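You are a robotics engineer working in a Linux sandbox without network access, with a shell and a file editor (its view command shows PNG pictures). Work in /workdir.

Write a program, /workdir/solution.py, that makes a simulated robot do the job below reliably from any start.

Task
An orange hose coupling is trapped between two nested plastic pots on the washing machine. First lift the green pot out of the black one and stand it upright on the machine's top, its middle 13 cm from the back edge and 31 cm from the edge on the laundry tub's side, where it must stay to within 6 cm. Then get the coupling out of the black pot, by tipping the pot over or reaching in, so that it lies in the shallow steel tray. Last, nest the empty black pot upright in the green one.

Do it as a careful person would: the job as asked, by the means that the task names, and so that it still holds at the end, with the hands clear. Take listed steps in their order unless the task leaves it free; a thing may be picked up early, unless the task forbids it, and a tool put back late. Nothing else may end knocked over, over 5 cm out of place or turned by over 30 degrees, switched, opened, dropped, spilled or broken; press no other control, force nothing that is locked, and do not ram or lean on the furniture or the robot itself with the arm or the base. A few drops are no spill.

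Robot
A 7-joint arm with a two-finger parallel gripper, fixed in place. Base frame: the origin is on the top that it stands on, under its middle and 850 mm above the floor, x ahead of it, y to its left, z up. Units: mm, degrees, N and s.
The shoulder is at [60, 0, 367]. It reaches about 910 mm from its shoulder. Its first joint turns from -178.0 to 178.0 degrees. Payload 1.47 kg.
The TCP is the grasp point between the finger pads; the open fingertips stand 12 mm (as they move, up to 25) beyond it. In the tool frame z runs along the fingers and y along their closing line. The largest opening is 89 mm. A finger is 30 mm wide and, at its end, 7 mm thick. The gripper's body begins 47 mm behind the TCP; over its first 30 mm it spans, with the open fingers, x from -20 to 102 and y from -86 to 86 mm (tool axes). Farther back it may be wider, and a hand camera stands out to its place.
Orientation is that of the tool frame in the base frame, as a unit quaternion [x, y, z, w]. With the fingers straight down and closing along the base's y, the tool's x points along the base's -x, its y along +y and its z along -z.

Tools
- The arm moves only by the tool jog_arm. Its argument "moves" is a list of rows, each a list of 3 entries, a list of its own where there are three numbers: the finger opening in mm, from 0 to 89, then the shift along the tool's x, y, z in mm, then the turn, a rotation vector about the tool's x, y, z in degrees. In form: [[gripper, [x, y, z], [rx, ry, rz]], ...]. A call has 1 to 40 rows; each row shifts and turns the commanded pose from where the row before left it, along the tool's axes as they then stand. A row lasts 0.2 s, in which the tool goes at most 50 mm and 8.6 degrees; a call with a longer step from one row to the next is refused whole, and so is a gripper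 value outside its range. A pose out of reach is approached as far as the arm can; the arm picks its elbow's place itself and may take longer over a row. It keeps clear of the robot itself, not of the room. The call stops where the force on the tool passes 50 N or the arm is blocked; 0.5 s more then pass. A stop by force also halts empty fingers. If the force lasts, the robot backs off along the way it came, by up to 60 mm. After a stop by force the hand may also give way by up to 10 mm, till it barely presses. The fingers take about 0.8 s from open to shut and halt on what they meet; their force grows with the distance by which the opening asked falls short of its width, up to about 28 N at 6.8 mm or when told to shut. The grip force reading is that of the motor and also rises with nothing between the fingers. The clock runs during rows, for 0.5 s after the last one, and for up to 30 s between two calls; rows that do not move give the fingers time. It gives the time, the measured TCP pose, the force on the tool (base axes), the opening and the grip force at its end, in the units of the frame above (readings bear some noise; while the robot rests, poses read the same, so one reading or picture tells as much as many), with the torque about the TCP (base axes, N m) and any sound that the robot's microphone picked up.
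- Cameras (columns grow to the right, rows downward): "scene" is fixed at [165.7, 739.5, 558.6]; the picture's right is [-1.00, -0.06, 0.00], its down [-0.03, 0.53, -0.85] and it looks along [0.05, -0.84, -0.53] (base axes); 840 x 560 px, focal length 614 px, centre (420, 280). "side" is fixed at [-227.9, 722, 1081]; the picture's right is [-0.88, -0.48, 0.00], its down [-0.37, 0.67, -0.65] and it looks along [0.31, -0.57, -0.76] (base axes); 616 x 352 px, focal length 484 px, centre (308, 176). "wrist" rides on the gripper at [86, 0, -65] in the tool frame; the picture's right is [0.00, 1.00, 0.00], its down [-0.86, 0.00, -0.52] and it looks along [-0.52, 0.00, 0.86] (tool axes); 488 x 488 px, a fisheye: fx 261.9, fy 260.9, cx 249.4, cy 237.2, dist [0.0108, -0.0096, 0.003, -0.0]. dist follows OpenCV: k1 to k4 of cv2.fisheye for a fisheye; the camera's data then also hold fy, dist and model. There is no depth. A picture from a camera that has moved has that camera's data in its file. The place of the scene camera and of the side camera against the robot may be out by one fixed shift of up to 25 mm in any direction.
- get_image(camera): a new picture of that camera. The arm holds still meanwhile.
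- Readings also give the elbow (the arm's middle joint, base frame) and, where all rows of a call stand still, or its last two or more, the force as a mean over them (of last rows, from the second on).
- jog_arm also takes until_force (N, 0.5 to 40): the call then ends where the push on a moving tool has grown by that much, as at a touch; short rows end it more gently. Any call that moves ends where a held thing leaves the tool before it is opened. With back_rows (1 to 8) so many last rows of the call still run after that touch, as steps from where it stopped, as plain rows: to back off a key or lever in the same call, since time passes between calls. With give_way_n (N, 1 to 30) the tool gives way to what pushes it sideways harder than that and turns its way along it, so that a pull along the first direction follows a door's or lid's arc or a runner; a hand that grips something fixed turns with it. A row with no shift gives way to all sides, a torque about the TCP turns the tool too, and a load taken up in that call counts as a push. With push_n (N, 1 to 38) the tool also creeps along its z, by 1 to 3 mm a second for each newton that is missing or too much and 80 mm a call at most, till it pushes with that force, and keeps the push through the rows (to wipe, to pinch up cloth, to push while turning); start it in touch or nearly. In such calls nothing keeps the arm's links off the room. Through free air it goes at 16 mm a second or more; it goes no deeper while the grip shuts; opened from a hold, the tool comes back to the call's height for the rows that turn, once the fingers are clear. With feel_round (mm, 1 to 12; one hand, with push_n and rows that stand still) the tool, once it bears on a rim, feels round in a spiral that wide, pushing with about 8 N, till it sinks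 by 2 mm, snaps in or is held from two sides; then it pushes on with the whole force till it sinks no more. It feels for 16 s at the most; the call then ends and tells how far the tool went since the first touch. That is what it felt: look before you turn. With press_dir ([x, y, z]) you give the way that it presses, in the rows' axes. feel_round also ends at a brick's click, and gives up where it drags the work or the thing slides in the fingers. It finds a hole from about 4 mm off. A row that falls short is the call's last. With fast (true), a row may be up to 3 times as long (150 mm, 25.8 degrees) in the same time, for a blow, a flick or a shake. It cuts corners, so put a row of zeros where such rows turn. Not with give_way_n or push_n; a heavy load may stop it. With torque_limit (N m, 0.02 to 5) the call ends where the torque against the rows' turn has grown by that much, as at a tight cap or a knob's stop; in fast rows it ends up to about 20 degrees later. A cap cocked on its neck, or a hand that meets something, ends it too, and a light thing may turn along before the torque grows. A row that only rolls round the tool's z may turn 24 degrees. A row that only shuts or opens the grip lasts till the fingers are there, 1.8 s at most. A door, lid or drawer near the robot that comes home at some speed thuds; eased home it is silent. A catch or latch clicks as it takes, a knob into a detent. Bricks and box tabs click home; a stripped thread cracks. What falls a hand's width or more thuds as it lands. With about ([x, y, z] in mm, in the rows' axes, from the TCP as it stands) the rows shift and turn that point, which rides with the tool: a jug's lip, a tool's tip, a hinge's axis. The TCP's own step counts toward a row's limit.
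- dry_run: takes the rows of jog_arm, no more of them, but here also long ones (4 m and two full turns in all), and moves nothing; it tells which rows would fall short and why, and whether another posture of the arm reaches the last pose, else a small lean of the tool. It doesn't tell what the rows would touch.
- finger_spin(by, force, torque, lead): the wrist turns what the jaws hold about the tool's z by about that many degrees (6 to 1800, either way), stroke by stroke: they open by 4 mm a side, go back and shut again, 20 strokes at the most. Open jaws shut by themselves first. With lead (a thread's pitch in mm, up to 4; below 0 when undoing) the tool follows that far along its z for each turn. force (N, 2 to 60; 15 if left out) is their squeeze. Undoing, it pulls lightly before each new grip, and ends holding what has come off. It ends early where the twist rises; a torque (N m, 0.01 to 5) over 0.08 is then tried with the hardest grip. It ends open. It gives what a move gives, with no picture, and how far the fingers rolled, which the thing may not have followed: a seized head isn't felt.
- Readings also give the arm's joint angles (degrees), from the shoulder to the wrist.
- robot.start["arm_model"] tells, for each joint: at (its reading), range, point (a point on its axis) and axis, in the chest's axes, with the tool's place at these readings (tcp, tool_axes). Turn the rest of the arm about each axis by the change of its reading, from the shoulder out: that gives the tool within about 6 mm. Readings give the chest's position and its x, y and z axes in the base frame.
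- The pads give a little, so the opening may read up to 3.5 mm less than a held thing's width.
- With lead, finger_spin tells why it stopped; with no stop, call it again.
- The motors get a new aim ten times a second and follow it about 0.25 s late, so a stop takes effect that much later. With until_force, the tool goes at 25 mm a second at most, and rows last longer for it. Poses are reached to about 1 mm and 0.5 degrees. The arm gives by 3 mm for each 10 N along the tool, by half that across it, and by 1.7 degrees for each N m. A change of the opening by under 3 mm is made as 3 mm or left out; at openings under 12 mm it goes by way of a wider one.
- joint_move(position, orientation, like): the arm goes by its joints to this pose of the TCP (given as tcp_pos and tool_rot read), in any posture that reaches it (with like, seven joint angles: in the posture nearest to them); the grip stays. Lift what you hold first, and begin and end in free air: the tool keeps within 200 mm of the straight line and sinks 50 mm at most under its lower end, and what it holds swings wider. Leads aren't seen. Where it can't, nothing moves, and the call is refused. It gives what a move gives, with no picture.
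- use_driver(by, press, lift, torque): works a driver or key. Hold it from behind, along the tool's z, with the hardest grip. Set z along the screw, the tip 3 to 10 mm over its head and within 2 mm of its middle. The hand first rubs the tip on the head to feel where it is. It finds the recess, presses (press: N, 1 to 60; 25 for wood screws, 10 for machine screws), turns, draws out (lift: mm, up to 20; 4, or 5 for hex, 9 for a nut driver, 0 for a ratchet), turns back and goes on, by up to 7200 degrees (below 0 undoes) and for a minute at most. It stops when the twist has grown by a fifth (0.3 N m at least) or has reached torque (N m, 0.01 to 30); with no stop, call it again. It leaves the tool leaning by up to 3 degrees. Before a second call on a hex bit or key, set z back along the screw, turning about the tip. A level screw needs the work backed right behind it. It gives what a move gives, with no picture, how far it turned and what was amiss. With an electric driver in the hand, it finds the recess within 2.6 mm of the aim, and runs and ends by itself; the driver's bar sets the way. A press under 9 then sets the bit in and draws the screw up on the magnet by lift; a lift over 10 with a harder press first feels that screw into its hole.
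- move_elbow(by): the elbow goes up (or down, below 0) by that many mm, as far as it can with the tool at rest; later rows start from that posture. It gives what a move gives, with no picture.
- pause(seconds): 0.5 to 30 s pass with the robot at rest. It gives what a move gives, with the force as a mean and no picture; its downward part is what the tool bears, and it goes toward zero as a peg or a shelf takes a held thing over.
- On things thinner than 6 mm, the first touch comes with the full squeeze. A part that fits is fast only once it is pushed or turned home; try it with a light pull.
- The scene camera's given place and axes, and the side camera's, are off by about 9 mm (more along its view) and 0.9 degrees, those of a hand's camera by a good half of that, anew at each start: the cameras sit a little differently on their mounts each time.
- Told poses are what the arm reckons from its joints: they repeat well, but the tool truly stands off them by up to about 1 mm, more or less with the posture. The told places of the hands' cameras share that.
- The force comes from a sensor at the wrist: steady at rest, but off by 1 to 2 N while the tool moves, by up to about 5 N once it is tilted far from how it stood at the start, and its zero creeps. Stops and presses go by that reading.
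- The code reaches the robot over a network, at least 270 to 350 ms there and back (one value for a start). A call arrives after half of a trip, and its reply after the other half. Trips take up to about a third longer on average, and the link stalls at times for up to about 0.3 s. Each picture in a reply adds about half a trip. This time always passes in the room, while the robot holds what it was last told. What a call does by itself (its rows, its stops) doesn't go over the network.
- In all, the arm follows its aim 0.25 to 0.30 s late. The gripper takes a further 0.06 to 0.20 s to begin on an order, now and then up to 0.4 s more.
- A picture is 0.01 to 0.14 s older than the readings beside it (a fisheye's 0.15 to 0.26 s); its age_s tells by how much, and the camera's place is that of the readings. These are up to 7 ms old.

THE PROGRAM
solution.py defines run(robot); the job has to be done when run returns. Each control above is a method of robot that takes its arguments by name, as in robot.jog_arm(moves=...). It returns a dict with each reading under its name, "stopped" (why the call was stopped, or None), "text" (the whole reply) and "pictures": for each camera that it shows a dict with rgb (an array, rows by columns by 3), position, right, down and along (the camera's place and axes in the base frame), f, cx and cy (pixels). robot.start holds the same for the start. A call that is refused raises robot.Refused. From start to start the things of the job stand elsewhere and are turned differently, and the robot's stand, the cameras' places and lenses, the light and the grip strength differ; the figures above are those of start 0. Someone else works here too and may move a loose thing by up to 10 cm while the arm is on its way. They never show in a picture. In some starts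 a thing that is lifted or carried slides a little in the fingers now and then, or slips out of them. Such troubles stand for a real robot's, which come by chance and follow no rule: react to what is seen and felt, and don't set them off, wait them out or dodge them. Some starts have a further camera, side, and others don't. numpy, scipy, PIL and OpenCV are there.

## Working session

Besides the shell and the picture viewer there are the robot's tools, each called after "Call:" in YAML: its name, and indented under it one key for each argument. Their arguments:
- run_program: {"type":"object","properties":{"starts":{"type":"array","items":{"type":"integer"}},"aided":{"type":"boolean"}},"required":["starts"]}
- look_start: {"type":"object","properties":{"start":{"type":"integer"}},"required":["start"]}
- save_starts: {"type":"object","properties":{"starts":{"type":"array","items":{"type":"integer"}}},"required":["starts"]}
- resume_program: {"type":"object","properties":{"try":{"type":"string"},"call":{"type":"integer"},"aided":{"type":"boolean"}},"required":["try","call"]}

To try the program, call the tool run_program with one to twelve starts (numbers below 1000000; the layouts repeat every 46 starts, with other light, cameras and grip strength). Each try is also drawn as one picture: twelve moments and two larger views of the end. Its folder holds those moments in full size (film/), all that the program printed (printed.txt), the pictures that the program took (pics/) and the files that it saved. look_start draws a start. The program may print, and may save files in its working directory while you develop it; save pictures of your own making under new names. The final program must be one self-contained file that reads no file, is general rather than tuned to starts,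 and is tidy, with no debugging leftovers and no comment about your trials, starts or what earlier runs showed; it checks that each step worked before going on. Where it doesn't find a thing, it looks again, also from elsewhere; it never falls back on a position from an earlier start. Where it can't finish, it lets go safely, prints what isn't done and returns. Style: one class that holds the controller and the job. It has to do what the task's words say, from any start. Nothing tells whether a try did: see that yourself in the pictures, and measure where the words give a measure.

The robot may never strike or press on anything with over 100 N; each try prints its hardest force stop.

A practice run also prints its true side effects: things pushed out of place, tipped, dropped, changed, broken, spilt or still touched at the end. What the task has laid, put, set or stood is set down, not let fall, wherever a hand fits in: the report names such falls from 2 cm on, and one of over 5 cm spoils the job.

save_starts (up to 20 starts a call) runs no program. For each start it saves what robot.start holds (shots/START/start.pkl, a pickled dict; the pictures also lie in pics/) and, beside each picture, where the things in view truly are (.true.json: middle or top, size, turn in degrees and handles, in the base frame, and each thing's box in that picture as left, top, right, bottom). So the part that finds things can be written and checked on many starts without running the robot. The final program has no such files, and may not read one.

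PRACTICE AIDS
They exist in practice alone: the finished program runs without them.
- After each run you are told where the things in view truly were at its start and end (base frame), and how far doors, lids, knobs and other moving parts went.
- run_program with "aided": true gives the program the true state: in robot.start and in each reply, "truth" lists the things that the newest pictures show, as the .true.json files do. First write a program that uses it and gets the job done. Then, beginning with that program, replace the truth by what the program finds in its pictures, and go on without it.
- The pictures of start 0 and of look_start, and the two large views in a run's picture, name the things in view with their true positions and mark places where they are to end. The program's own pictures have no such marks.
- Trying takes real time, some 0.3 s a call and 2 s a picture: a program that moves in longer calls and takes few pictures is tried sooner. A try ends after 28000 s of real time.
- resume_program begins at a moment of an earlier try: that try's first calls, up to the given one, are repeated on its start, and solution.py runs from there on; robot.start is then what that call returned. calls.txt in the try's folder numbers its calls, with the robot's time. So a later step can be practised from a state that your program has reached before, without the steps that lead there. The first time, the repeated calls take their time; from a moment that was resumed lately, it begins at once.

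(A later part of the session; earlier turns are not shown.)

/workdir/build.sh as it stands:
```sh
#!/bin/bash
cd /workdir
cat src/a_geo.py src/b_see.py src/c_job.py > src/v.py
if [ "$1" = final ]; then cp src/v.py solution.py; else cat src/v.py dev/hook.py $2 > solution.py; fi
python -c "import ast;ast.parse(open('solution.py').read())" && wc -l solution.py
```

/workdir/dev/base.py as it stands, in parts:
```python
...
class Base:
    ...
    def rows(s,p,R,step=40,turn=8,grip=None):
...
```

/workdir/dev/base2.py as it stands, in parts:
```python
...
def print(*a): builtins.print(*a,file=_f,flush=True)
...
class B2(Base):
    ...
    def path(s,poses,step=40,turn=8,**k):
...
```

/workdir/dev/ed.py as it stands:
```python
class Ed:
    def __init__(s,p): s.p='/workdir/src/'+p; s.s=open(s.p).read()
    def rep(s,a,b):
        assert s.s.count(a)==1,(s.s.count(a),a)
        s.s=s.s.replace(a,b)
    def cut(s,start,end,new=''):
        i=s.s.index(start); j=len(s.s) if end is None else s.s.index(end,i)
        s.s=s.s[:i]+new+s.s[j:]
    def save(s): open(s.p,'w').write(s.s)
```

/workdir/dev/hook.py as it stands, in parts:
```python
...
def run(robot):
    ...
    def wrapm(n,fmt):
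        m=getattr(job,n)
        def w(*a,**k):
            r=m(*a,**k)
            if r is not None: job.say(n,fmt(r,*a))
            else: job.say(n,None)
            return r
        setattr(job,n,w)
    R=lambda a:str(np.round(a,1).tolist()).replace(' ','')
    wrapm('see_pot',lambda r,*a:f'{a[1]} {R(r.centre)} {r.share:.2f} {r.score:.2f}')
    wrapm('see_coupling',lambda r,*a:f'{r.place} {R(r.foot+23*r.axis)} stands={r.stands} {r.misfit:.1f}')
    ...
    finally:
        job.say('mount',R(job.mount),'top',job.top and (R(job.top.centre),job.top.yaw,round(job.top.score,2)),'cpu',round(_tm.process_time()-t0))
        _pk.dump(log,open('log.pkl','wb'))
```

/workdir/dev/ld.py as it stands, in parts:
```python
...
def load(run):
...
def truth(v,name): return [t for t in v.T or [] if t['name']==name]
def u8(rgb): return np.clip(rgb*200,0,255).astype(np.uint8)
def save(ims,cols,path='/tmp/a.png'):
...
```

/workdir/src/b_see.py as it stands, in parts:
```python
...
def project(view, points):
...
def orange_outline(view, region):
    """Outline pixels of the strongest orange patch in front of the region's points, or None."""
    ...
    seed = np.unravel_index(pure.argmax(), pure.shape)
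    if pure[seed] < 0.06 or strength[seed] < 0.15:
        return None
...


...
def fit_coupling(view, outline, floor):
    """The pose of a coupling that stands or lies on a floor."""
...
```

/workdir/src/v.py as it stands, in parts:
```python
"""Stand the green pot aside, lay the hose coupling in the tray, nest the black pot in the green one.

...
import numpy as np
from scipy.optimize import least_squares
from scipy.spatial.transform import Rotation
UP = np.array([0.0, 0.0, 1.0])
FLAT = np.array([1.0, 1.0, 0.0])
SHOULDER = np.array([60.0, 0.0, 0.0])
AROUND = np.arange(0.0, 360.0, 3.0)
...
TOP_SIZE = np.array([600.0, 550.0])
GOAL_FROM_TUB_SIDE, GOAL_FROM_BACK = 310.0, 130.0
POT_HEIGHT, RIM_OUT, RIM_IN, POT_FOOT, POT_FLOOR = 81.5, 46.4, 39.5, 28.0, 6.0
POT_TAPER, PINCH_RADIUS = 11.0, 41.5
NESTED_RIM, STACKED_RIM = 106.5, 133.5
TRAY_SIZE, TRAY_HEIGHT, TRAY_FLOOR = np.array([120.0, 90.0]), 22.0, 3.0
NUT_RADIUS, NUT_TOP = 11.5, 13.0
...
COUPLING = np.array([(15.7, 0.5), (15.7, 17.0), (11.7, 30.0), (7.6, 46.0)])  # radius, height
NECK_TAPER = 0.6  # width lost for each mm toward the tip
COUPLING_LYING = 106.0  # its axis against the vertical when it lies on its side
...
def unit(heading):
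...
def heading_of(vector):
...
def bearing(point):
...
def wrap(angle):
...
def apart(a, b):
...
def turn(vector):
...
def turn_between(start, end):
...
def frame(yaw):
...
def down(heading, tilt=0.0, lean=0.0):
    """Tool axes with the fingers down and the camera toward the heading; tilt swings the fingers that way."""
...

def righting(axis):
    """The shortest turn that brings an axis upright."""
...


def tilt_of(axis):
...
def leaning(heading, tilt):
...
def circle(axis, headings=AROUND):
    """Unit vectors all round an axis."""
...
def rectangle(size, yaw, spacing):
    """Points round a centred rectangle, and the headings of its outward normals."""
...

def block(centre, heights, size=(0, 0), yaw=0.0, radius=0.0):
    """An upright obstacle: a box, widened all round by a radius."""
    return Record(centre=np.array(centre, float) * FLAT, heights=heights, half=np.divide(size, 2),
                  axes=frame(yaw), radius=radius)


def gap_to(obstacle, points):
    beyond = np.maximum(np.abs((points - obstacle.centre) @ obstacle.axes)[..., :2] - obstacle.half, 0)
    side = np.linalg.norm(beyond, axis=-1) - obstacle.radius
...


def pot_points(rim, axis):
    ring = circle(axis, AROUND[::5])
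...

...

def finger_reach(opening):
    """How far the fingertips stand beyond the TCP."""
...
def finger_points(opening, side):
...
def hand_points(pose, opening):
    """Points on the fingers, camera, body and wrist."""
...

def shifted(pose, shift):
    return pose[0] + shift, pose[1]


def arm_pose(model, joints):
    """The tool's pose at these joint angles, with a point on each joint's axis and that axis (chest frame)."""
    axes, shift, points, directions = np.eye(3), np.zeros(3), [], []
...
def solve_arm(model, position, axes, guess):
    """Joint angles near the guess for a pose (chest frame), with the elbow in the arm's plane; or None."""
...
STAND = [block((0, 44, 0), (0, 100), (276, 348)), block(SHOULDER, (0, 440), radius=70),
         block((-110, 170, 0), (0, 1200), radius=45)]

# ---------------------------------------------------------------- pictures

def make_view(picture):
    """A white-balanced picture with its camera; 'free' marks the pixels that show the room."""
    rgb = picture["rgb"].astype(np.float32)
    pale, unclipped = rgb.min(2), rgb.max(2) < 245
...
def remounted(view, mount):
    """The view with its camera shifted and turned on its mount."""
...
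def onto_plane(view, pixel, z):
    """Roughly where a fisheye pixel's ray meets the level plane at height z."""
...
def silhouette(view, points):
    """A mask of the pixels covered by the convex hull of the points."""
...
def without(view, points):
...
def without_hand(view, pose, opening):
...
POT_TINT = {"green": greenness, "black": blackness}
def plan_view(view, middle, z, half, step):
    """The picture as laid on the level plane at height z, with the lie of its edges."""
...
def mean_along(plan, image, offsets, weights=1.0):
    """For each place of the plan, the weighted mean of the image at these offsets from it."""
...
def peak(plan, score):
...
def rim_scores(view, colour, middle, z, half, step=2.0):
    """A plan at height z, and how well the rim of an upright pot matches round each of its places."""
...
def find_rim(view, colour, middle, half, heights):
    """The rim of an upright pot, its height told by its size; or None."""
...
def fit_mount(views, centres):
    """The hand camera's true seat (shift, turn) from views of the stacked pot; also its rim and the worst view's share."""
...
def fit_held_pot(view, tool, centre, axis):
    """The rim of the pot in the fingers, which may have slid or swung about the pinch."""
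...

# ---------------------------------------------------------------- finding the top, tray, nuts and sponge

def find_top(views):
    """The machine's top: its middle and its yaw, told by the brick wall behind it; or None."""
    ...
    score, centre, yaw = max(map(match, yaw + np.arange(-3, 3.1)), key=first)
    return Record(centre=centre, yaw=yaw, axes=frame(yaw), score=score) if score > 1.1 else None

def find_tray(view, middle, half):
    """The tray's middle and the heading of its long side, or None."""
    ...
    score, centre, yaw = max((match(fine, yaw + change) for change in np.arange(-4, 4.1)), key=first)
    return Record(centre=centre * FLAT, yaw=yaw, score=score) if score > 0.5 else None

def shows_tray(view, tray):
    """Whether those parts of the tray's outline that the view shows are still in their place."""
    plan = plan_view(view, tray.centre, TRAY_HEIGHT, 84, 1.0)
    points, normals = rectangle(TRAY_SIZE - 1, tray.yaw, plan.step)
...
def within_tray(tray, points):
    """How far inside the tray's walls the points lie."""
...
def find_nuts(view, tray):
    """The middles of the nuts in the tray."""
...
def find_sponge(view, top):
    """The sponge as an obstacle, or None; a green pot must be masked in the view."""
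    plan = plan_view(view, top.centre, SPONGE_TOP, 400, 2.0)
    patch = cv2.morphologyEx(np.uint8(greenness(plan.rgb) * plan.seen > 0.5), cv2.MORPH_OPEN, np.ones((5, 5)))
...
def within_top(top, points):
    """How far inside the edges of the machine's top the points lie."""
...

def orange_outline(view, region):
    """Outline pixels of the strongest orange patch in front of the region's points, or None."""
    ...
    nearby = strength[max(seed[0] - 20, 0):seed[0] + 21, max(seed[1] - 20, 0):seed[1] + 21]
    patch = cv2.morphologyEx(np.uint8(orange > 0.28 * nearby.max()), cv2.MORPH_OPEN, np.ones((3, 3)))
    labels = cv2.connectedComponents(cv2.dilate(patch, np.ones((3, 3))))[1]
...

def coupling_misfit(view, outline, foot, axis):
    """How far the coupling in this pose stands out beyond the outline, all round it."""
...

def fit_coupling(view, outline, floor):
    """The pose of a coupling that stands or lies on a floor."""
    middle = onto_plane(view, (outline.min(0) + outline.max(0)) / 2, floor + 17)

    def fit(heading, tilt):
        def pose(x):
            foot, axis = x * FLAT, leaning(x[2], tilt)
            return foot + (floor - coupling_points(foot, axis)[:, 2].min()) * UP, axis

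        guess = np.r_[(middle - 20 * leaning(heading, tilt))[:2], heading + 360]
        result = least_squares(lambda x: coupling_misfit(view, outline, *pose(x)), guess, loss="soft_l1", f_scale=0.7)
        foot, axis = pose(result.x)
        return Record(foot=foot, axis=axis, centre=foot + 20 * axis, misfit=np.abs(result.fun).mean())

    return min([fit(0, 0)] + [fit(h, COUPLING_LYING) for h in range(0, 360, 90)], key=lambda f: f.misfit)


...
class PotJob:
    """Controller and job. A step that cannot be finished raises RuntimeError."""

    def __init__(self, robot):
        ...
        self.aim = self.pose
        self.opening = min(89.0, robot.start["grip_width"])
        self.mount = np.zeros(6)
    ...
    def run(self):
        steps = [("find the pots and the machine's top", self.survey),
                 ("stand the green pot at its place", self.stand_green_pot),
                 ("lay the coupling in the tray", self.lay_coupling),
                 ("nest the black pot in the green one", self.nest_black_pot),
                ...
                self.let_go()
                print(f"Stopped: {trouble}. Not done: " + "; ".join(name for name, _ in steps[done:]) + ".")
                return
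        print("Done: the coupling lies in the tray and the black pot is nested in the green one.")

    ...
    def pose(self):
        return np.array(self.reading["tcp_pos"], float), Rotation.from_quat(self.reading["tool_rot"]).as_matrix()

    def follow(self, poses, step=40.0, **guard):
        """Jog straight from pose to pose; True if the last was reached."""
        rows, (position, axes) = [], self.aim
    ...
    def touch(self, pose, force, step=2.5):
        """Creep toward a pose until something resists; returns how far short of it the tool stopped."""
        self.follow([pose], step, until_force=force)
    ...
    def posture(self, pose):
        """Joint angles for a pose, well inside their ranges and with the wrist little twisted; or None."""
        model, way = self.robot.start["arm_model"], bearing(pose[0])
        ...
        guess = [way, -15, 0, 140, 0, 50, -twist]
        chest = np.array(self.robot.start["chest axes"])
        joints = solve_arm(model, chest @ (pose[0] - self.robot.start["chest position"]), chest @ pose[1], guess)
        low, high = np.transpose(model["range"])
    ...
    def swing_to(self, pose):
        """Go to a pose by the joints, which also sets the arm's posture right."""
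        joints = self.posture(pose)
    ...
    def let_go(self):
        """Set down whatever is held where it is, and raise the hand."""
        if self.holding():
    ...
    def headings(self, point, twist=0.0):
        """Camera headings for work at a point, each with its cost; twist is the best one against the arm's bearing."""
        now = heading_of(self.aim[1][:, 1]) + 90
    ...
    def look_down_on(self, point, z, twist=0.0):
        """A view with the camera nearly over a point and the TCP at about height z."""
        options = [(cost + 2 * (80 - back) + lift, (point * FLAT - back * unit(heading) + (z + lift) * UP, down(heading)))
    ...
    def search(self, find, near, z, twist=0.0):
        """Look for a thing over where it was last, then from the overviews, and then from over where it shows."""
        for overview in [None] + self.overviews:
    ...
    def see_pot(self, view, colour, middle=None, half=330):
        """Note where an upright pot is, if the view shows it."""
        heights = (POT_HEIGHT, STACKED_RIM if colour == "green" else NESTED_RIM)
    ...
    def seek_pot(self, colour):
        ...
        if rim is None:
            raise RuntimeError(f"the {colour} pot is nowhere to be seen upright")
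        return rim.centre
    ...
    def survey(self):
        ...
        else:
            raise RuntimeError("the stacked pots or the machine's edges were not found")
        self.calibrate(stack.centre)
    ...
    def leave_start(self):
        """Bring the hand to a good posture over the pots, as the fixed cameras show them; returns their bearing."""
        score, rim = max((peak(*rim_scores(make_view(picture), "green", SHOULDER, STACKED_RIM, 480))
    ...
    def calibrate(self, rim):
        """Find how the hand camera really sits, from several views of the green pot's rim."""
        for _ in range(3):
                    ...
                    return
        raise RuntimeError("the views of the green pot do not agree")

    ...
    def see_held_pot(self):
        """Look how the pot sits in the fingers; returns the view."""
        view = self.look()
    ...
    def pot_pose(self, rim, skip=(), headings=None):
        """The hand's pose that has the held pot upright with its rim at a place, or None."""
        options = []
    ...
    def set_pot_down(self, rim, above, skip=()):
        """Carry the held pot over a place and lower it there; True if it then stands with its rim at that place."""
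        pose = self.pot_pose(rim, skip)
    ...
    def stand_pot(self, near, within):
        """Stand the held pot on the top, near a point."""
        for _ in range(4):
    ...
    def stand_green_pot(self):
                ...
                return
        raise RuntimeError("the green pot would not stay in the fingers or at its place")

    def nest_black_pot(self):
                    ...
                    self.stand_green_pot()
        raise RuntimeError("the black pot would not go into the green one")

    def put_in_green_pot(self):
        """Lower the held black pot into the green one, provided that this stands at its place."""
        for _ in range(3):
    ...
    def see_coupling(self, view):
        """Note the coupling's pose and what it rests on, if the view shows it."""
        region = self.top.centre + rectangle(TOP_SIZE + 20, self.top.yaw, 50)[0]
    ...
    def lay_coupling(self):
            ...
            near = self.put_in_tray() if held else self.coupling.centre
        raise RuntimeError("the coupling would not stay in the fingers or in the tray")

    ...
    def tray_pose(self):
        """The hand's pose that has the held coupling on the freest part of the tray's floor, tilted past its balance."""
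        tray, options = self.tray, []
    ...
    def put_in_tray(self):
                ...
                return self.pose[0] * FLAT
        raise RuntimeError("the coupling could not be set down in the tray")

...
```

```bash
cd /workdir && python dev/sumry.py 011; sed -n '/grasp/,$p' runs/011_start7/out.txt | cut -c1-200 | head -12; cat > /tmp/t.py <<'E'
import sys; sys.path.insert(0,'/workdir/dev')
from ld import *
V=load('011_start7'); ims=[cv2.resize(V[i].raw,(400,400)) for i in (7,8,9)]
print(truth(V[7],'plastic pot'))
V=load('011_start9'); ims+=[cv2.resize(V[i].raw,(400,400)) for i in (9,10,11)]
save(ims,3)
E
python /tmp/t.py
```

```text
== 011_start0 Done: the coupling lies in the tray and the black pot is nested in the | pics 21 | w ['9.6', '27.1', '9.6'] ['9.6', '27.1', '9.6']
== 011_start1 Done: the coupling lies in the tray and the black pot is nested in the | pics 23 | w ['9.2', '25.6', '9.2'] ['9.2', '25.6', '9.2']
== 011_start2 Done: the coupling lies in the tray and the black pot is nested in the | pics 21 | w ['9.1', '27.7', '9.5'] ['9.1', '27.7', '9.5']
== 011_start3 Done: the coupling lies in the tray and the black pot is nested in the | pics 21 | w ['9.2', '26.4', '9.2'] ['9.2', '26.4', '9.2']
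== 011_start4 Done: the coupling lies in the tray and the black pot is nested in the | pics 21 | w ['5.6', '25.2', '4.8'] ['5.6', '25.2', '4.4']
== 011_start5 Done: the coupling lies in the tray and the black pot is nested in the | pics 21 | w ['9.5', '26.5', '9.2'] ['9.5', '26.0', '9.2']
== 011_start6 Done: the coupling lies in the tray and the black pot is nested in the | pics 21 | w ['5.4', '22.8', '6.5'] ['3.7', '22.8', '6.5']
== 011_start7 Stopped: the green pot is nowhere to be seen upright. Not done: stand  | pics 10 | w ['5.5'] []
    66 jog arc_to<travel<set_pot_down<stand_pot [288,-134,181] F[0,0,0] w0.0 [-20,-26,-5,169,-20,39,16] stopped in row 26: the held thing left the tool; the command
== 011_start8 Done: the coupling lies in the tray and the black pot is nested in the | pics 21 | w ['9.2', '25.3', '9.7'] ['5.3', '24.4', '8.5']
== 011_start9 Stopped: the coupling is nowhere to be seen. Not done: lay the couplin | pics 14 | w ['6.4'] ['6.4']
== 011_start10 Done: the coupling lies in the tray and the black pot is nested in the | pics 21 | w ['4.8', '24.3', '6.1'] ['4.8', '24.3', '6.1']
== 011_start11 Done: the coupling lies in the tray and the black pot is nested in the | pics 21 | w ['5.6', '24.0', '5.6'] ['5.6', '24.0', '5.6']
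58 jog set_opening<grasp<pick_pot<stand_green_pot [228,258,131] F[0,0,0] w5.5 [25,-4,36,160,-18,27,28] 
59 jog pick_pot<stand_green_pot [228,258,146] F[0,0,0] w5.5 [28,-8,35,160,-11,30,23] 
60 jog rise_to<travel<set_pot_down<stand_pot [229,258,182] F[0,0,0] w5.5 [32,-16,32,159,-3,38,16] 
66 jog arc_to<travel<set_pot_down<stand_pot [288,-134,181] F[0,0,0] w0.0 [-20,-26,-5,169,-20,39,16] stopped in row 26: the held thing left the tool; the command
70 jog arc_to<travel<look_down_on<search [196,-201,151] F[0,0,0] w0.0 [-26,-28,-40,173,-32,34,-56] 
PIC7 look_down_on<search<seek_pot<stand_green_pot [(plas,[334,-27,36],80),(part,[387,90,11],0),(plas,[259,231,41],0)]
  # see_pot None
75 jog arc_to<travel<search<seek_pot [227,186,409] F[0,0,0] w0.0 [24,-48,16,140,12,87,-14] 
PIC8 search<seek_pot<stand_green_pot [(plas,[334,-27,36],80),(hose,[259,231,29],0),(part,[387,90,11],0),(plas,[259,231,41],0)]
  # see_pot None
78 jog arc_to<travel<search<seek_pot [306,34,409] F[0,0,0] w0.0 [4,-46,2,141,2,85,-2] 
PIC9 search<seek_pot<stand_green_pot [(plas,[334,-27,36],80),(hose,[259,231,29],0),(part,[387,90,11],0),(plas,[259,231,41],0)]
[{'name': 'plastic pot', 'centre': [334.0, -27.0, 36.0], 'size': [87.0, 87.0, 81.0], 'yaw': 173.0, 'tilt': 80, 'foot_top_z': [-31.0, 103.0]}, {'name': 'plastic pot', 'centre': [259.0, 231.0, 41.0], 'size': [87.0, 87.0, 81.0], 'yaw': -135.0, 'tilt': 0, 'foot_top_z': [0.0, 81.0]}]
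```

View /tmp/a.png

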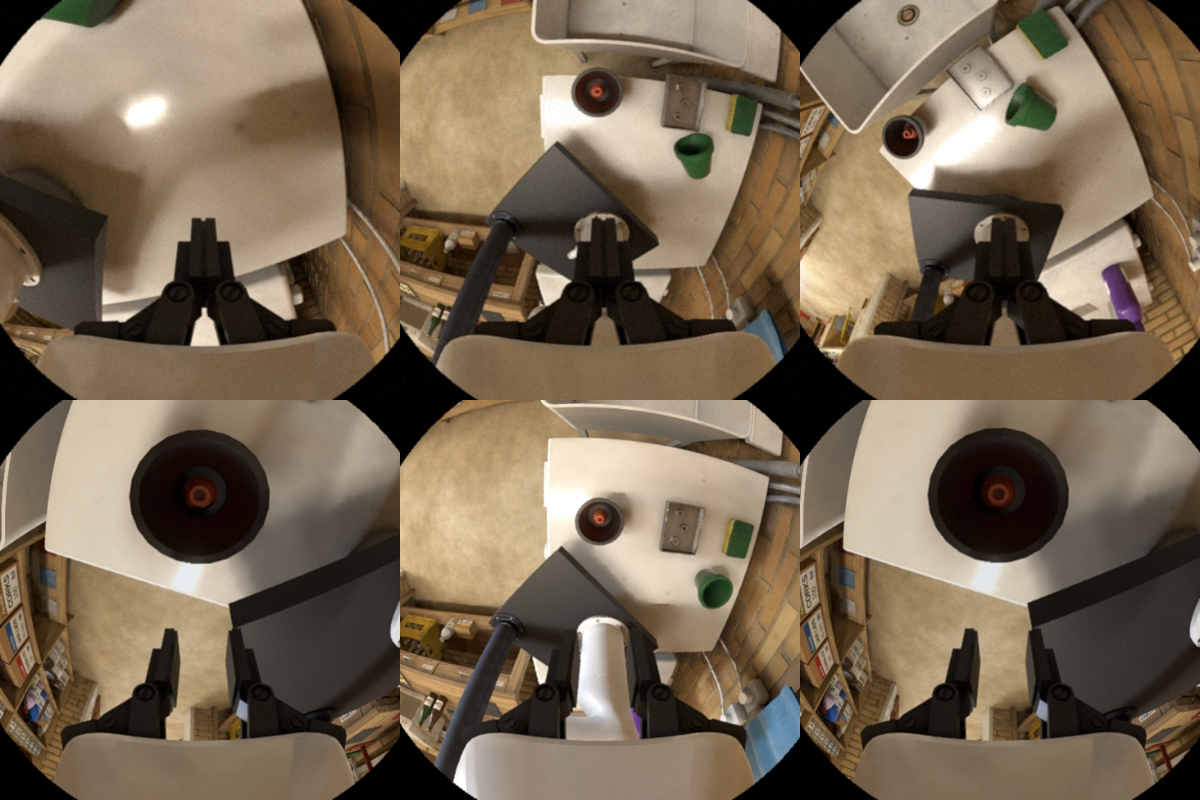

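```bash
cd /workdir && cat > /tmp/t.py <<'E'
import sys; sys.path.insert(0,'/workdir/dev')
from ld import *
for s in range(12):
    V=load(f'011_start{s}'); top=[t for v in V for t in truth(v,'washing machine top')][0]; mid=np.array(top['top'])
    region=mid+rectangle(TOP_SIZE+20,top['yaw'],50)[0]
    pos=[];neg=[]
    for i,v in enumerate(V):
        if v.cam!='wrist': continue
        sm=cv2.GaussianBlur(v.rgb,(0,0),0.7); st=cv2.blur(sm[...,0]-1.3*sm[...,1],(5,5)); pure=cv2.blur(sm[...,0]-1.9*sm[...,1],(5,5))*silhouette(v,region)
        k=truth(v,'hose coupling')
        if k:
            m=cv2.dilate(silhouette(v,np.array(k[0]['centre'])+np.array(list(product((-25,25),repeat=3)))),np.ones((9,9)))
            if 'coupling' in v.who and 'put_in' not in v.who:
                sd=np.unravel_index((pure*m).argmax(),pure.shape); pos.append((round(float(pure[sd]),2),round(float(st[sd]),2)))
            pure=pure*(1-m)
        sd=np.unravel_index(pure.argmax(),pure.shape); neg.append((round(float(pure[sd]),2),round(float(st[sd]),2),i))
    print(s,'pos',pos[:5],'neg',sorted(neg)[-4:])
E
python /tmp/t.py
```

```text
0 pos [(0.12, 0.21), (0.18, 0.23), (0.22, 0.36), (0.22, 0.39), (0.22, 0.4)] neg [(0.01, 0.02, 18), (0.01, 0.02, 19), (0.04, 0.06, 10), (0.07, 0.08, 9)]
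1 pos [(0.1, 0.14), (0.09, 0.28), (0.13, 0.28), (0.15, 0.17), (0.22, 0.36)] neg [(0.03, 0.08, 10), (0.04, 0.05, 12), (0.06, 0.07, 9), (0.07, 0.11, 11)]
2 pos [(0.14, 0.31), (0.17, 0.2), (0.22, 0.33), (0.24, 0.42), (0.24, 0.44)] neg [(0.01, 0.03, 18), (0.05, 0.06, 10), (0.05, 0.1, 16), (0.08, 0.13, 9)]
3 pos [(0.12, 0.17), (0.13, 0.17), (0.19, 0.34), (0.19, 0.33), (0.19, 0.33)] neg [(0.01, 0.06, 15), (0.02, 0.03, 10), (0.04, 0.07, 16), (0.05, 0.05, 9)]
4 pos [(0.13, 0.2), (0.17, 0.2), (0.21, 0.34), (0.22, 0.36), (0.2, 0.35)] neg [(0.01, 0.02, 18), (0.04, 0.05, 10), (0.04, 0.08, 16), (0.05, 0.07, 9)]
5 pos [(0.14, 0.2), (0.17, 0.22), (0.23, 0.37), (0.23, 0.37), (0.22, 0.36)] neg [(0.02, 0.03, 18), (0.03, 0.08, 16), (0.04, 0.05, 10), (0.09, 0.13, 9)]
6 pos [(0.11, 0.17), (0.16, 0.19), (0.2, 0.29), (0.19, 0.31), (0.22, 0.39)] neg [(0.02, 0.07, 13), (0.03, 0.04, 10), (0.04, 0.07, 16), (0.05, 0.06, 9)]
7 pos [] neg [(0.0, 0.09, 8), (0.01, 0.03, 6), (0.02, 0.03, 7), (0.02, 0.06, 9)]
8 pos [(0.16, 0.34), (0.19, 0.23), (0.21, 0.34), (0.22, 0.38), (0.2, 0.34)] neg [(0.01, 0.06, 16), (0.03, 0.05, 6), (0.05, 0.06, 10), (0.09, 0.14, 9)]
9 pos [(0.1, 0.13), (0.08, 0.2), (0.1, 0.13), (0.09, 0.18), (0.1, 0.14)] neg [(0.03, 0.08, 10), (0.04, 0.05, 13), (0.05, 0.06, 9), (0.05, 0.06, 11)]
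10 pos [(0.12, 0.21), (0.17, 0.2), (0.23, 0.42), (0.22, 0.44), (0.22, 0.4)] neg [(0.01, 0.04, 6), (0.02, 0.03, 18), (0.04, 0.05, 10), (0.06, 0.07, 9)]
11 pos [(0.14, 0.2), (0.16, 0.19), (0.21, 0.34), (0.23, 0.42), (0.21, 0.34)] neg [(0.01, 0.03, 17), (0.02, 0.05, 16), (0.05, 0.05, 10), (0.05, 0.06, 9)]
```

```bash
cd /workdir && sed -i 's/if pure\[seed\] < 0.06 or strength\[seed\] < 0.15:/if pure[seed] < 0.05 or strength[seed] < 0.09:/' src/b_see.py && ./build.sh && cat > /tmp/t.py <<'E'
import sys; sys.path.insert(0,'/workdir/dev')
from ld import *
ims=[]
for s in range(12):
    V=load(f'011_start{s}'); top=[t for v in V for t in truth(v,'washing machine top')][0]; mid=np.array(top['top'])
    region=mid+rectangle(TOP_SIZE+20,top['yaw'],50)[0]; out=[]
    for i,v in enumerate(V):
        k=truth(v,'hose coupling')
        if not k or 'put_in' in v.who or 'coupling' not in v.who or abs(k[0]['centre'][2]-29)>1 or v.tcp[2]>300: continue
        c=np.array(k[0]['centre']); o=orange_outline(v,region); f=fit_coupling(v,o,6)
        out.append((i,(f.foot+23*f.axis-c)[:2].round().tolist(),round(float(f.misfit),1),round(float(f.axis[2]))))
        m=project(v,c).astype(int)-60
        im=cv2.resize(u8(v.rgb*2.5)[m[1]:m[1]+120,m[0]:m[0]+120],None,fx=1.25,fy=1.25,interpolation=cv2.INTER_CUBIC)
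        cv2.polylines(im,[np.int32((o-m)*1.25+.5)],True,(0,255,0)); ims.append(im)
    print(s,out)
save(ims,8)
E
python /tmp/t.py
```

```text
1153 solution.py
0 [(9, [-0.0, 1.0], 0.3, 1), (10, [-3.0, -4.0], 1.0, 1)]
1 [(9, [1.0, -0.0], 0.7, 1), (11, [1.0, -1.0], 0.4, 1), (12, [-2.0, -4.0], 0.8, 1)]
2 [(9, [-1.0, -0.0], 0.5, 1), (10, [-5.0, -4.0], 0.5, 1)]
3 [(9, [-1.0, -0.0], 0.5, 1), (10, [-4.0, -5.0], 1.2, 1)]
4 [(9, [-1.0, 2.0], 0.8, 1), (10, [-5.0, -3.0], 0.9, 1)]
5 [(9, [-0.0, 0.0], 0.4, 1), (10, [-3.0, -3.0], 0.8, 1)]
6 [(9, [-1.0, -1.0], 0.6, 1), (10, [-5.0, -3.0], 0.9, 1)]
7 []
8 [(9, [1.0, -1.0], 0.3, 1), (10, [-2.0, -4.0], 0.7, 1)]
9 [(9, [-1.0, -0.0], 0.4, 1), (11, [-1.0, 0.0], 0.5, 1), (13, [-1.0, -1.0], 0.6, 1)]
10 [(9, [0.0, 1.0], 0.4, 1), (10, [-4.0, -2.0], 0.6, 1)]
11 [(9, [0.0, 1.0], 0.9, 1), (10, [-5.0, -4.0], 0.9, 1)]
```

View /tmp/a.png

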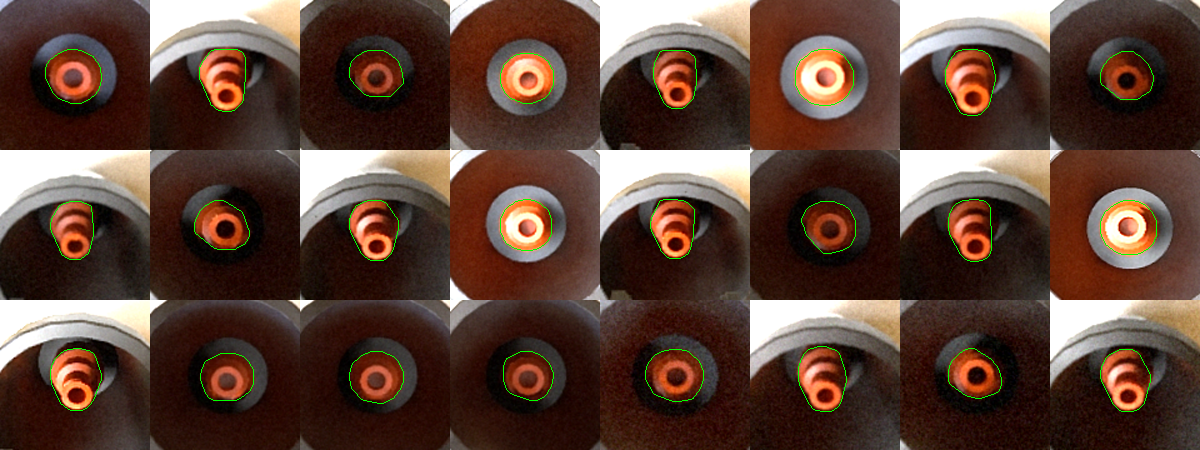

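```bash
cd /workdir && cat > /tmp/t.py <<'E'
import sys,json,pickle; sys.path.insert(0,'/workdir/src')
from v import *
m=pickle.load(open('shots/4/start.pkl','rb'))['arm_model']
for r in (220,300):
  for tilt,roll in ((64,0),(64,-12)):
    for tw in (-180,-160,-140,-120,-100,-80):
        R=down(tw,tilt)@turn([0,0,roll]); p=np.array([60+r,0,30.])
        q=solve_arm(m,p-[0,0,367],R,[0,30,0,130,0,80,-tw+roll])
        print(r,tilt,roll,tw,None if q is None else (q.round().astype(int).tolist(),(arm_pose(m,q)[2][4]+[0,0,367]).round().tolist()))
print('lean')
for r in (280,):
  for lean in (-69,-100):
    for d in (-180,-150,-120,-90,-60,-30):
        R=down(d+90,0,lean); p=np.array([60+r,0,100.])
        q=solve_arm(m,p-[0,0,367],R,[0,30,0,130,0,80,-(d+90)])
        print(r,lean,d,None if q is None else (q.round().astype(int).tolist(),(arm_pose(m,q)[2][4]+[0,0,367]).round().tolist()))
E
python /tmp/t.py
```

```text
220 64 0 -180 ([0, 48, 0, 118, 0, 77, 180], [468.0, 0.0, 206.0])
220 64 0 -160 ([10, 48, 0, 120, -10, 76, 178], [456.0, 67.0, 207.0])
220 64 0 -140 ([19, 46, 0, 124, -20, 73, 176], [421.0, 125.0, 206.0])
220 64 0 -120 ([28, 44, 0, 130, -31, 69, 177], [371.0, 165.0, 206.0])
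220 64 0 -100 ([36, 42, 0, 138, -44, 64, 180], [313.0, 186.0, 207.0])
220 64 0 -80 ([44, 41, 0, 146, -59, 61, 186], [255.0, 187.0, 206.0])
220 64 -12 -180 ([0, 48, 0, 118, 0, 77, 168], [468.0, 0.0, 206.0])
220 64 -12 -160 ([10, 48, 0, 120, -10, 76, 166], [456.0, 67.0, 207.0])
220 64 -12 -140 ([19, 46, 0, 124, -20, 73, 164], [421.0, 125.0, 206.0])
220 64 -12 -120 ([28, 44, 0, 130, -31, 69, 165], [371.0, 165.0, 206.0])
220 64 -12 -100 ([36, 42, 0, 138, -44, 64, 168], [313.0, 186.0, 207.0])
220 64 -12 -80 ([44, 41, 0, 146, -59, 61, 174], [255.0, 187.0, 206.0])
300 64 0 -180 ([0, 57, 0, 98, 0, 89, 180], [548.0, 0.0, 207.0])
300 64 0 -160 ([8, 56, 0, 101, -10, 87, 175], [535.0, 70.0, 206.0])
300 64 0 -140 ([16, 53, 0, 107, -21, 83, 172], [498.0, 129.0, 206.0])
300 64 0 -120 ([24, 50, 0, 116, -33, 76, 171], [444.0, 170.0, 206.0])
300 64 0 -100 ([30, 46, 0, 126, -47, 70, 173], [384.0, 188.0, 206.0])
300 64 0 -80 ([35, 43, 0, 136, -64, 65, 179], [325.0, 185.0, 207.0])
300 64 -12 -180 ([0, 57, 0, 98, 0, 89, 168], [548.0, 0.0, 207.0])
300 64 -12 -160 ([8, 56, 0, 101, -10, 87, 163], [535.0, 70.0, 206.0])
300 64 -12 -140 ([16, 53, 0, 107, -21, 83, 160], [498.0, 129.0, 206.0])
300 64 -12 -120 ([24, 50, 0, 116, -33, 76, 159], [444.0, 170.0, 206.0])
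300 64 -12 -100 ([30, 46, 0, 126, -47, 70, 161], [384.0, 188.0, 206.0])
300 64 -12 -80 ([35, 43, 0, 136, -64, 65, 167], [325.0, 185.0, 207.0])
lean
280 -69 -180 ([0, 48, 0, 104, 0, 97, 90], [543.0, 0.0, 259.0])
280 -69 -150 ([14, 46, 0, 109, -15, 94, 83], [511.0, 110.0, 259.0])
280 -69 -120 ([26, 40, 0, 121, -31, 85, 80], [430.0, 183.0, 258.0])
280 -69 -90 ([37, 33, 0, 137, -51, 75, 82], [329.0, 203.0, 259.0])
280 -69 -60 ([45, 27, 0, 154, -76, 69, 91], [240.0, 177.0, 259.0])
280 -69 -30 ([46, 26, 0, 169, -108, 73, 105], [173.0, 119.0, 257.0])
280 -100 -180 ([0, 76, 0, 74, 0, 130, 90], [596.0, 0.0, 132.0])
280 -100 -150 ([15, 72, 0, 82, -18, 125, 82], [557.0, 137.0, 131.0])
280 -100 -120 ([30, 66, 0, 98, -33, 114, 81], [458.0, 228.0, 131.0])
280 -100 -90 ([43, 60, 0, 117, -48, 102, 87], [336.0, 256.0, 132.0])
280 -100 -60 ([54, 57, 0, 134, -64, 95, 101], [224.0, 229.0, 131.0])
280 -100 -30 ([64, 62, 0, 148, -82, 97, 120], [139.0, 160.0, 122.0])
```

```bash
cd /workdir && cp -r src src_011 && cat > src/c_job.py <<'E'


# ---------------------------------------------------------------- the robot and its job

class PotJob:
    """Controller and job. A step that cannot be finished raises RuntimeError."""

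    def __init__(self, robot):
        self.robot = robot
        self.reading = robot.start
        self.aim = self.pose
        self.opening = min(89.0, robot.start["grip_width"])
        self.mount = np.zeros(6)
        self.top = self.tray = self.sponge = self.coupling = self.held = None
        self.pots = {}
        self.overviews = []

    def run(self):
        steps = [("find the pots and the machine's top", self.survey),
                 ("stand the green pot at its place", self.stand_green_pot),
                 ("lay the coupling in the tray", self.lay_coupling),
                 ("nest the black pot in the green one", self.nest_black_pot),
                 ("check the tray once more", self.finish)]
        for done, (_, step) in enumerate(steps):
            try:
                step()
            except (RuntimeError, self.robot.Refused) as trouble:
                self.let_go()
                print(f"Stopped: {trouble}. Not done: " + "; ".join(name for name, _ in steps[done:]) + ".")
                return
        print("Done: the coupling lies in the tray and the black pot is nested in the green one.")

    def finish(self):
        self.lay_coupling()
        self.travel(self.overviews[0])

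    # ------------------------------------------------------------ moving

    @property
    def pose(self):
        return np.array(self.reading["tcp_pos"], float), Rotation.from_quat(self.reading["tool_rot"]).as_matrix()

    def follow(self, poses, step=40.0, **guard):
        """Jog straight from pose to pose; True if the last was reached."""
        rows, (position, axes) = [], self.aim
        for goal, goal_axes in poses:
            swing = turn_between(axes, goal_axes)
            count = int(max(1, np.ceil(np.linalg.norm(goal - position) / step), np.ceil(np.linalg.norm(swing) / 8)))
            for i in range(count):
                shift = (goal - position) / count @ axes @ turn(swing * i / count)
                rows.append([float(self.opening), shift.tolist(), (swing / count).tolist()])
            position, axes = goal, goal_axes
        for start in range(0, len(rows), 40):
            self.reading = self.robot.jog_arm(moves=rows[start:start + 40], **guard)
            if self.reading["stopped"]:
                break
        arrived = (not self.reading["stopped"] and np.linalg.norm(self.pose[0] - position) < 5
                   and np.linalg.norm(turn_between(self.pose[1], axes)) < 3)
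        self.aim = (position, axes) if arrived else self.pose
        return arrived

    def touch(self, pose, force, step=2.5):
        """Creep toward a pose until something resists; returns how far short of it the tool stopped."""
        self.follow([pose], step, until_force=force)
        return np.linalg.norm(self.pose[0] - pose[0])

    def rise_to(self, z):
        return self.aim[0][2] >= z or self.follow([at_height(self.aim, z)])

    def posture(self, pose):
        """Joint angles for a pose, well inside their ranges and with the wrist little twisted; or None."""
        model, twist = self.robot.start["arm_model"], twist_of(pose)
        chest = np.array(self.robot.start["chest axes"])
        joints = solve_arm(model, chest @ (pose[0] - self.robot.start["chest position"]), chest @ pose[1],
                           [bearing(pose[0]), -15, 0, 140, 0, 50, -twist])
        low, high = np.transpose(model["range"])
        if joints is None or np.any(joints < low + 5) or np.any(joints > high - 5):
            return None
        return joints if abs(joints[4]) < 100 and max(abs(joints[6]), abs(twist)) < 140 else None

    def swing_to(self, pose):
        """Go to a pose by the joints, which also sets the arm's posture right."""
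        joints = self.posture(pose)
        if joints is None:
            return False
        try:
            self.reading = self.robot.joint_move(position=pose[0].tolist(), like=joints.tolist(),
                                                 orientation=Rotation.from_matrix(pose[1]).as_quat().tolist())
        except self.robot.Refused:
            return False
        arrived = not self.reading["stopped"] and np.linalg.norm(self.pose[0] - pose[0]) < 5
        self.aim = pose if arrived else self.pose
        return arrived

    def travel(self, pose):
        """Go to a pose over whatever stands between, carrying a load low; True if it was reached."""
        loaded, path = self.holding(), arc(self.aim, pose)
        heights = np.array([position[2] for position, _ in path])
        heights = np.maximum(heights.min() if loaded else np.maximum(heights, 135),
                             maximum_filter1d([self.safe_height(each) for each in path], 3))
        path = [at_height(each, z) for each, z in zip(path, heights)]
        if self.follow(path[:1], 20) and self.follow(path[1:] + [pose], 25 if loaded else 40):
            if abs(self.reading["joint angles"][2]) > 55:
                self.reading = self.robot.move_elbow(by=150.0)
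            return True
        z = max(pose[0][2], 200)
        return not loaded and self.rise_to(z) and self.swing_to(at_height(pose, z)) and self.follow([pose])

    def set_opening(self, opening):
        self.opening = opening
        self.reading = self.robot.jog_arm(moves=[[float(opening), [0, 0, 0], [0, 0, 0]]] * 2)

    def take(self, name, thing, pose, widths):
        """Creep to a pose and shut the fingers; True if they then hold something as wide as this thing."""
        start, opening = self.aim, self.opening
        if self.touch(pose, 5, 4) < 7:
            self.set_opening(0)
            if widths[0] < self.reading["grip_width"] < widths[1]:
                self.note_hold(name, thing)
                self.follow([shifted(self.aim, 15 * UP)], 5)
                return self.holding()
            self.set_opening(opening)
        self.follow([start], 15)
        return False

    def note_hold(self, name, thing):
        """Note the pose of the thing in the fingers, in the tool's frame."""
        position, axes = self.pose
        self.held = Record(name=name, width=self.reading["grip_width"], origin=(thing.origin - position) @ axes,
                           axis=thing.axis @ axes, points=(thing.points - position) @ axes)

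    def held_pose(self):
        position, axes = self.pose
        return position + axes @ self.held.origin, axes @ self.held.axis

    def holding(self):
        """Whether a thing is still in the fingers; one that has just left them is taken to be below."""
        if self.held is not None and self.reading["grip_width"] < max(1.5, self.held.width / 5):
            below = self.held_pose()[0] * FLAT
            if self.held.name in POT_TINT:
                self.pots[self.held.name] = pot_at(below + POT_HEIGHT * UP)
            else:
                self.coupling = coupling_at(below)
            self.held = None
        return self.held is not None

    def release(self, opening, retreat):
        self.set_opening(min(opening, 89))
        self.held = None
        self.follow([shifted(self.aim, retreat)], 15)

    def let_go(self):
        """Set down whatever is held where it is, and raise the hand."""
        if self.holding():
            self.touch(at_height(self.aim, -5 - (self.held.points @ self.aim[1].T)[:, 2].min()), 3)
            self.release(self.reading["grip_width"] + 16, -50 * self.aim[1][:, 2])
        self.rise_to(200)

    # ------------------------------------------------------------ room to move

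    def free_pots(self):
        return {name: pot for name, pot in self.pots.items() if not (self.holding() and name == self.held.name)}

    def obstacles(self, skip=()):
        found = {name: block(pot.middle, (0, pot.points[:, 2].max()), (40 * (not pot.upright), 0),
                             heading_of(pot.axis), RIM_OUT) for name, pot in self.free_pots().items()}
        if self.tray:
            found["tray"] = block(self.tray.middle, (0, TRAY_HEIGHT), TRAY_SIZE, self.tray.yaw)
        if self.sponge:
            found["sponge"] = self.sponge
        if self.top:
            back = self.top.middle + self.top.axes[:, 1] * TOP_SIZE[1] / 2
            found["wall"] = block(back + 100 * self.top.axes[:, 1], (0, 2000), (3000, 200), self.top.yaw)
            found["towel"] = block(back + 130 * self.top.axes[:, 0], (325, 590), (360, 140), self.top.yaw)
        return STAND + [obstacle for name, obstacle in found.items() if name not in skip]

    def clearance(self, points, skip=()):
        return min(gap_to(obstacle, points).min() for obstacle in self.obstacles(skip))

    def swept_points(self, pose):
        """Points on the hand and its load, with the tool at a pose."""
        points = hand_points(pose, self.reading["grip_width"])
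        return np.r_[points, pose[0] + self.held.points @ pose[1].T] if self.holding() else points

    def safe_height(self, pose):
        """The least TCP height at which the hand and its load pass over the low things near a pose."""
        points = self.swept_points(at_height(pose, 0))
        beneath = np.max([obstacle.heights[1] * (gap_to(obstacle, points * FLAT + UP) < 25)
                          for obstacle in self.obstacles() if obstacle.heights[1] < 200], 0)
        return (beneath - points[:, 2]).max() + 22

    def choose(self, options, skip=(), wanted=15.0):
        """The cheapest of these (cost, pose) options that the arm reaches with room to spare; or None."""
        ranked = []
        for cost, pose in options:
            room = self.clearance(self.swept_points(pose), skip)
            if room > 1:
                ranked.append((cost + 8 * max(0, wanted - room), pose))
        return next((pose for _, pose in sorted(ranked, key=first) if self.posture(pose) is not None), None)

    def headings(self, point, twist=0.0):
        """Camera headings for work at a point, each with its cost; twist is the best one against the arm's bearing."""
        now = camera_heading(self.aim[1])
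        return [(0.3 * abs(other - twist) + 0.1 * abs(wrap(bearing(point) + other - now)), bearing(point) + other)
                for other in np.arange(-90.0, 91, 15)]

    def places_near(self, point, within, room):
        """Places on the top, nearest to a point first, that have so much room all round."""
        places = point * FLAT + np.array([r * unit(a) for r in np.arange(0.0, within + 1, 10) for a in AROUND[::10]])[11:]
        gaps = np.min([gap_to(obstacle, places + UP) for obstacle in self.obstacles()], 0)
        return places[(gaps > room) & (within_top(self.top, places) > room) & (apart(places, SHOULDER) > 215)]

    # ------------------------------------------------------------ looking

    def look(self):
        picture = self.robot.get_image(camera="wrist")["pictures"]["wrist"]
        view = without_hand(remounted(make_view(picture), self.mount), self.pose, self.reading["grip_width"])
        if self.holding():
            view.with_load = view
            view = without(view, self.pose[0] + self.held.points @ self.pose[1].T)
        return view

    def look_down_on(self, point, z, twist):
        """A view with the camera nearly over a point and the TCP at about height z."""
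        pose = self.choose([(cost + 2 * (80 - back) + lift, at_height((point - back * unit(heading), down(heading)), z + lift))
                            for cost, heading in self.headings(point, twist)
                            for back in (80, 60, 30, -20) for lift in (0, 60)])
        if pose is not None:
            self.travel(pose)
        return self.look()

    def search(self, find, near, z, twist=0.0):
        """Look for a thing over where it was last, then from the overviews, and then from over where it shows."""
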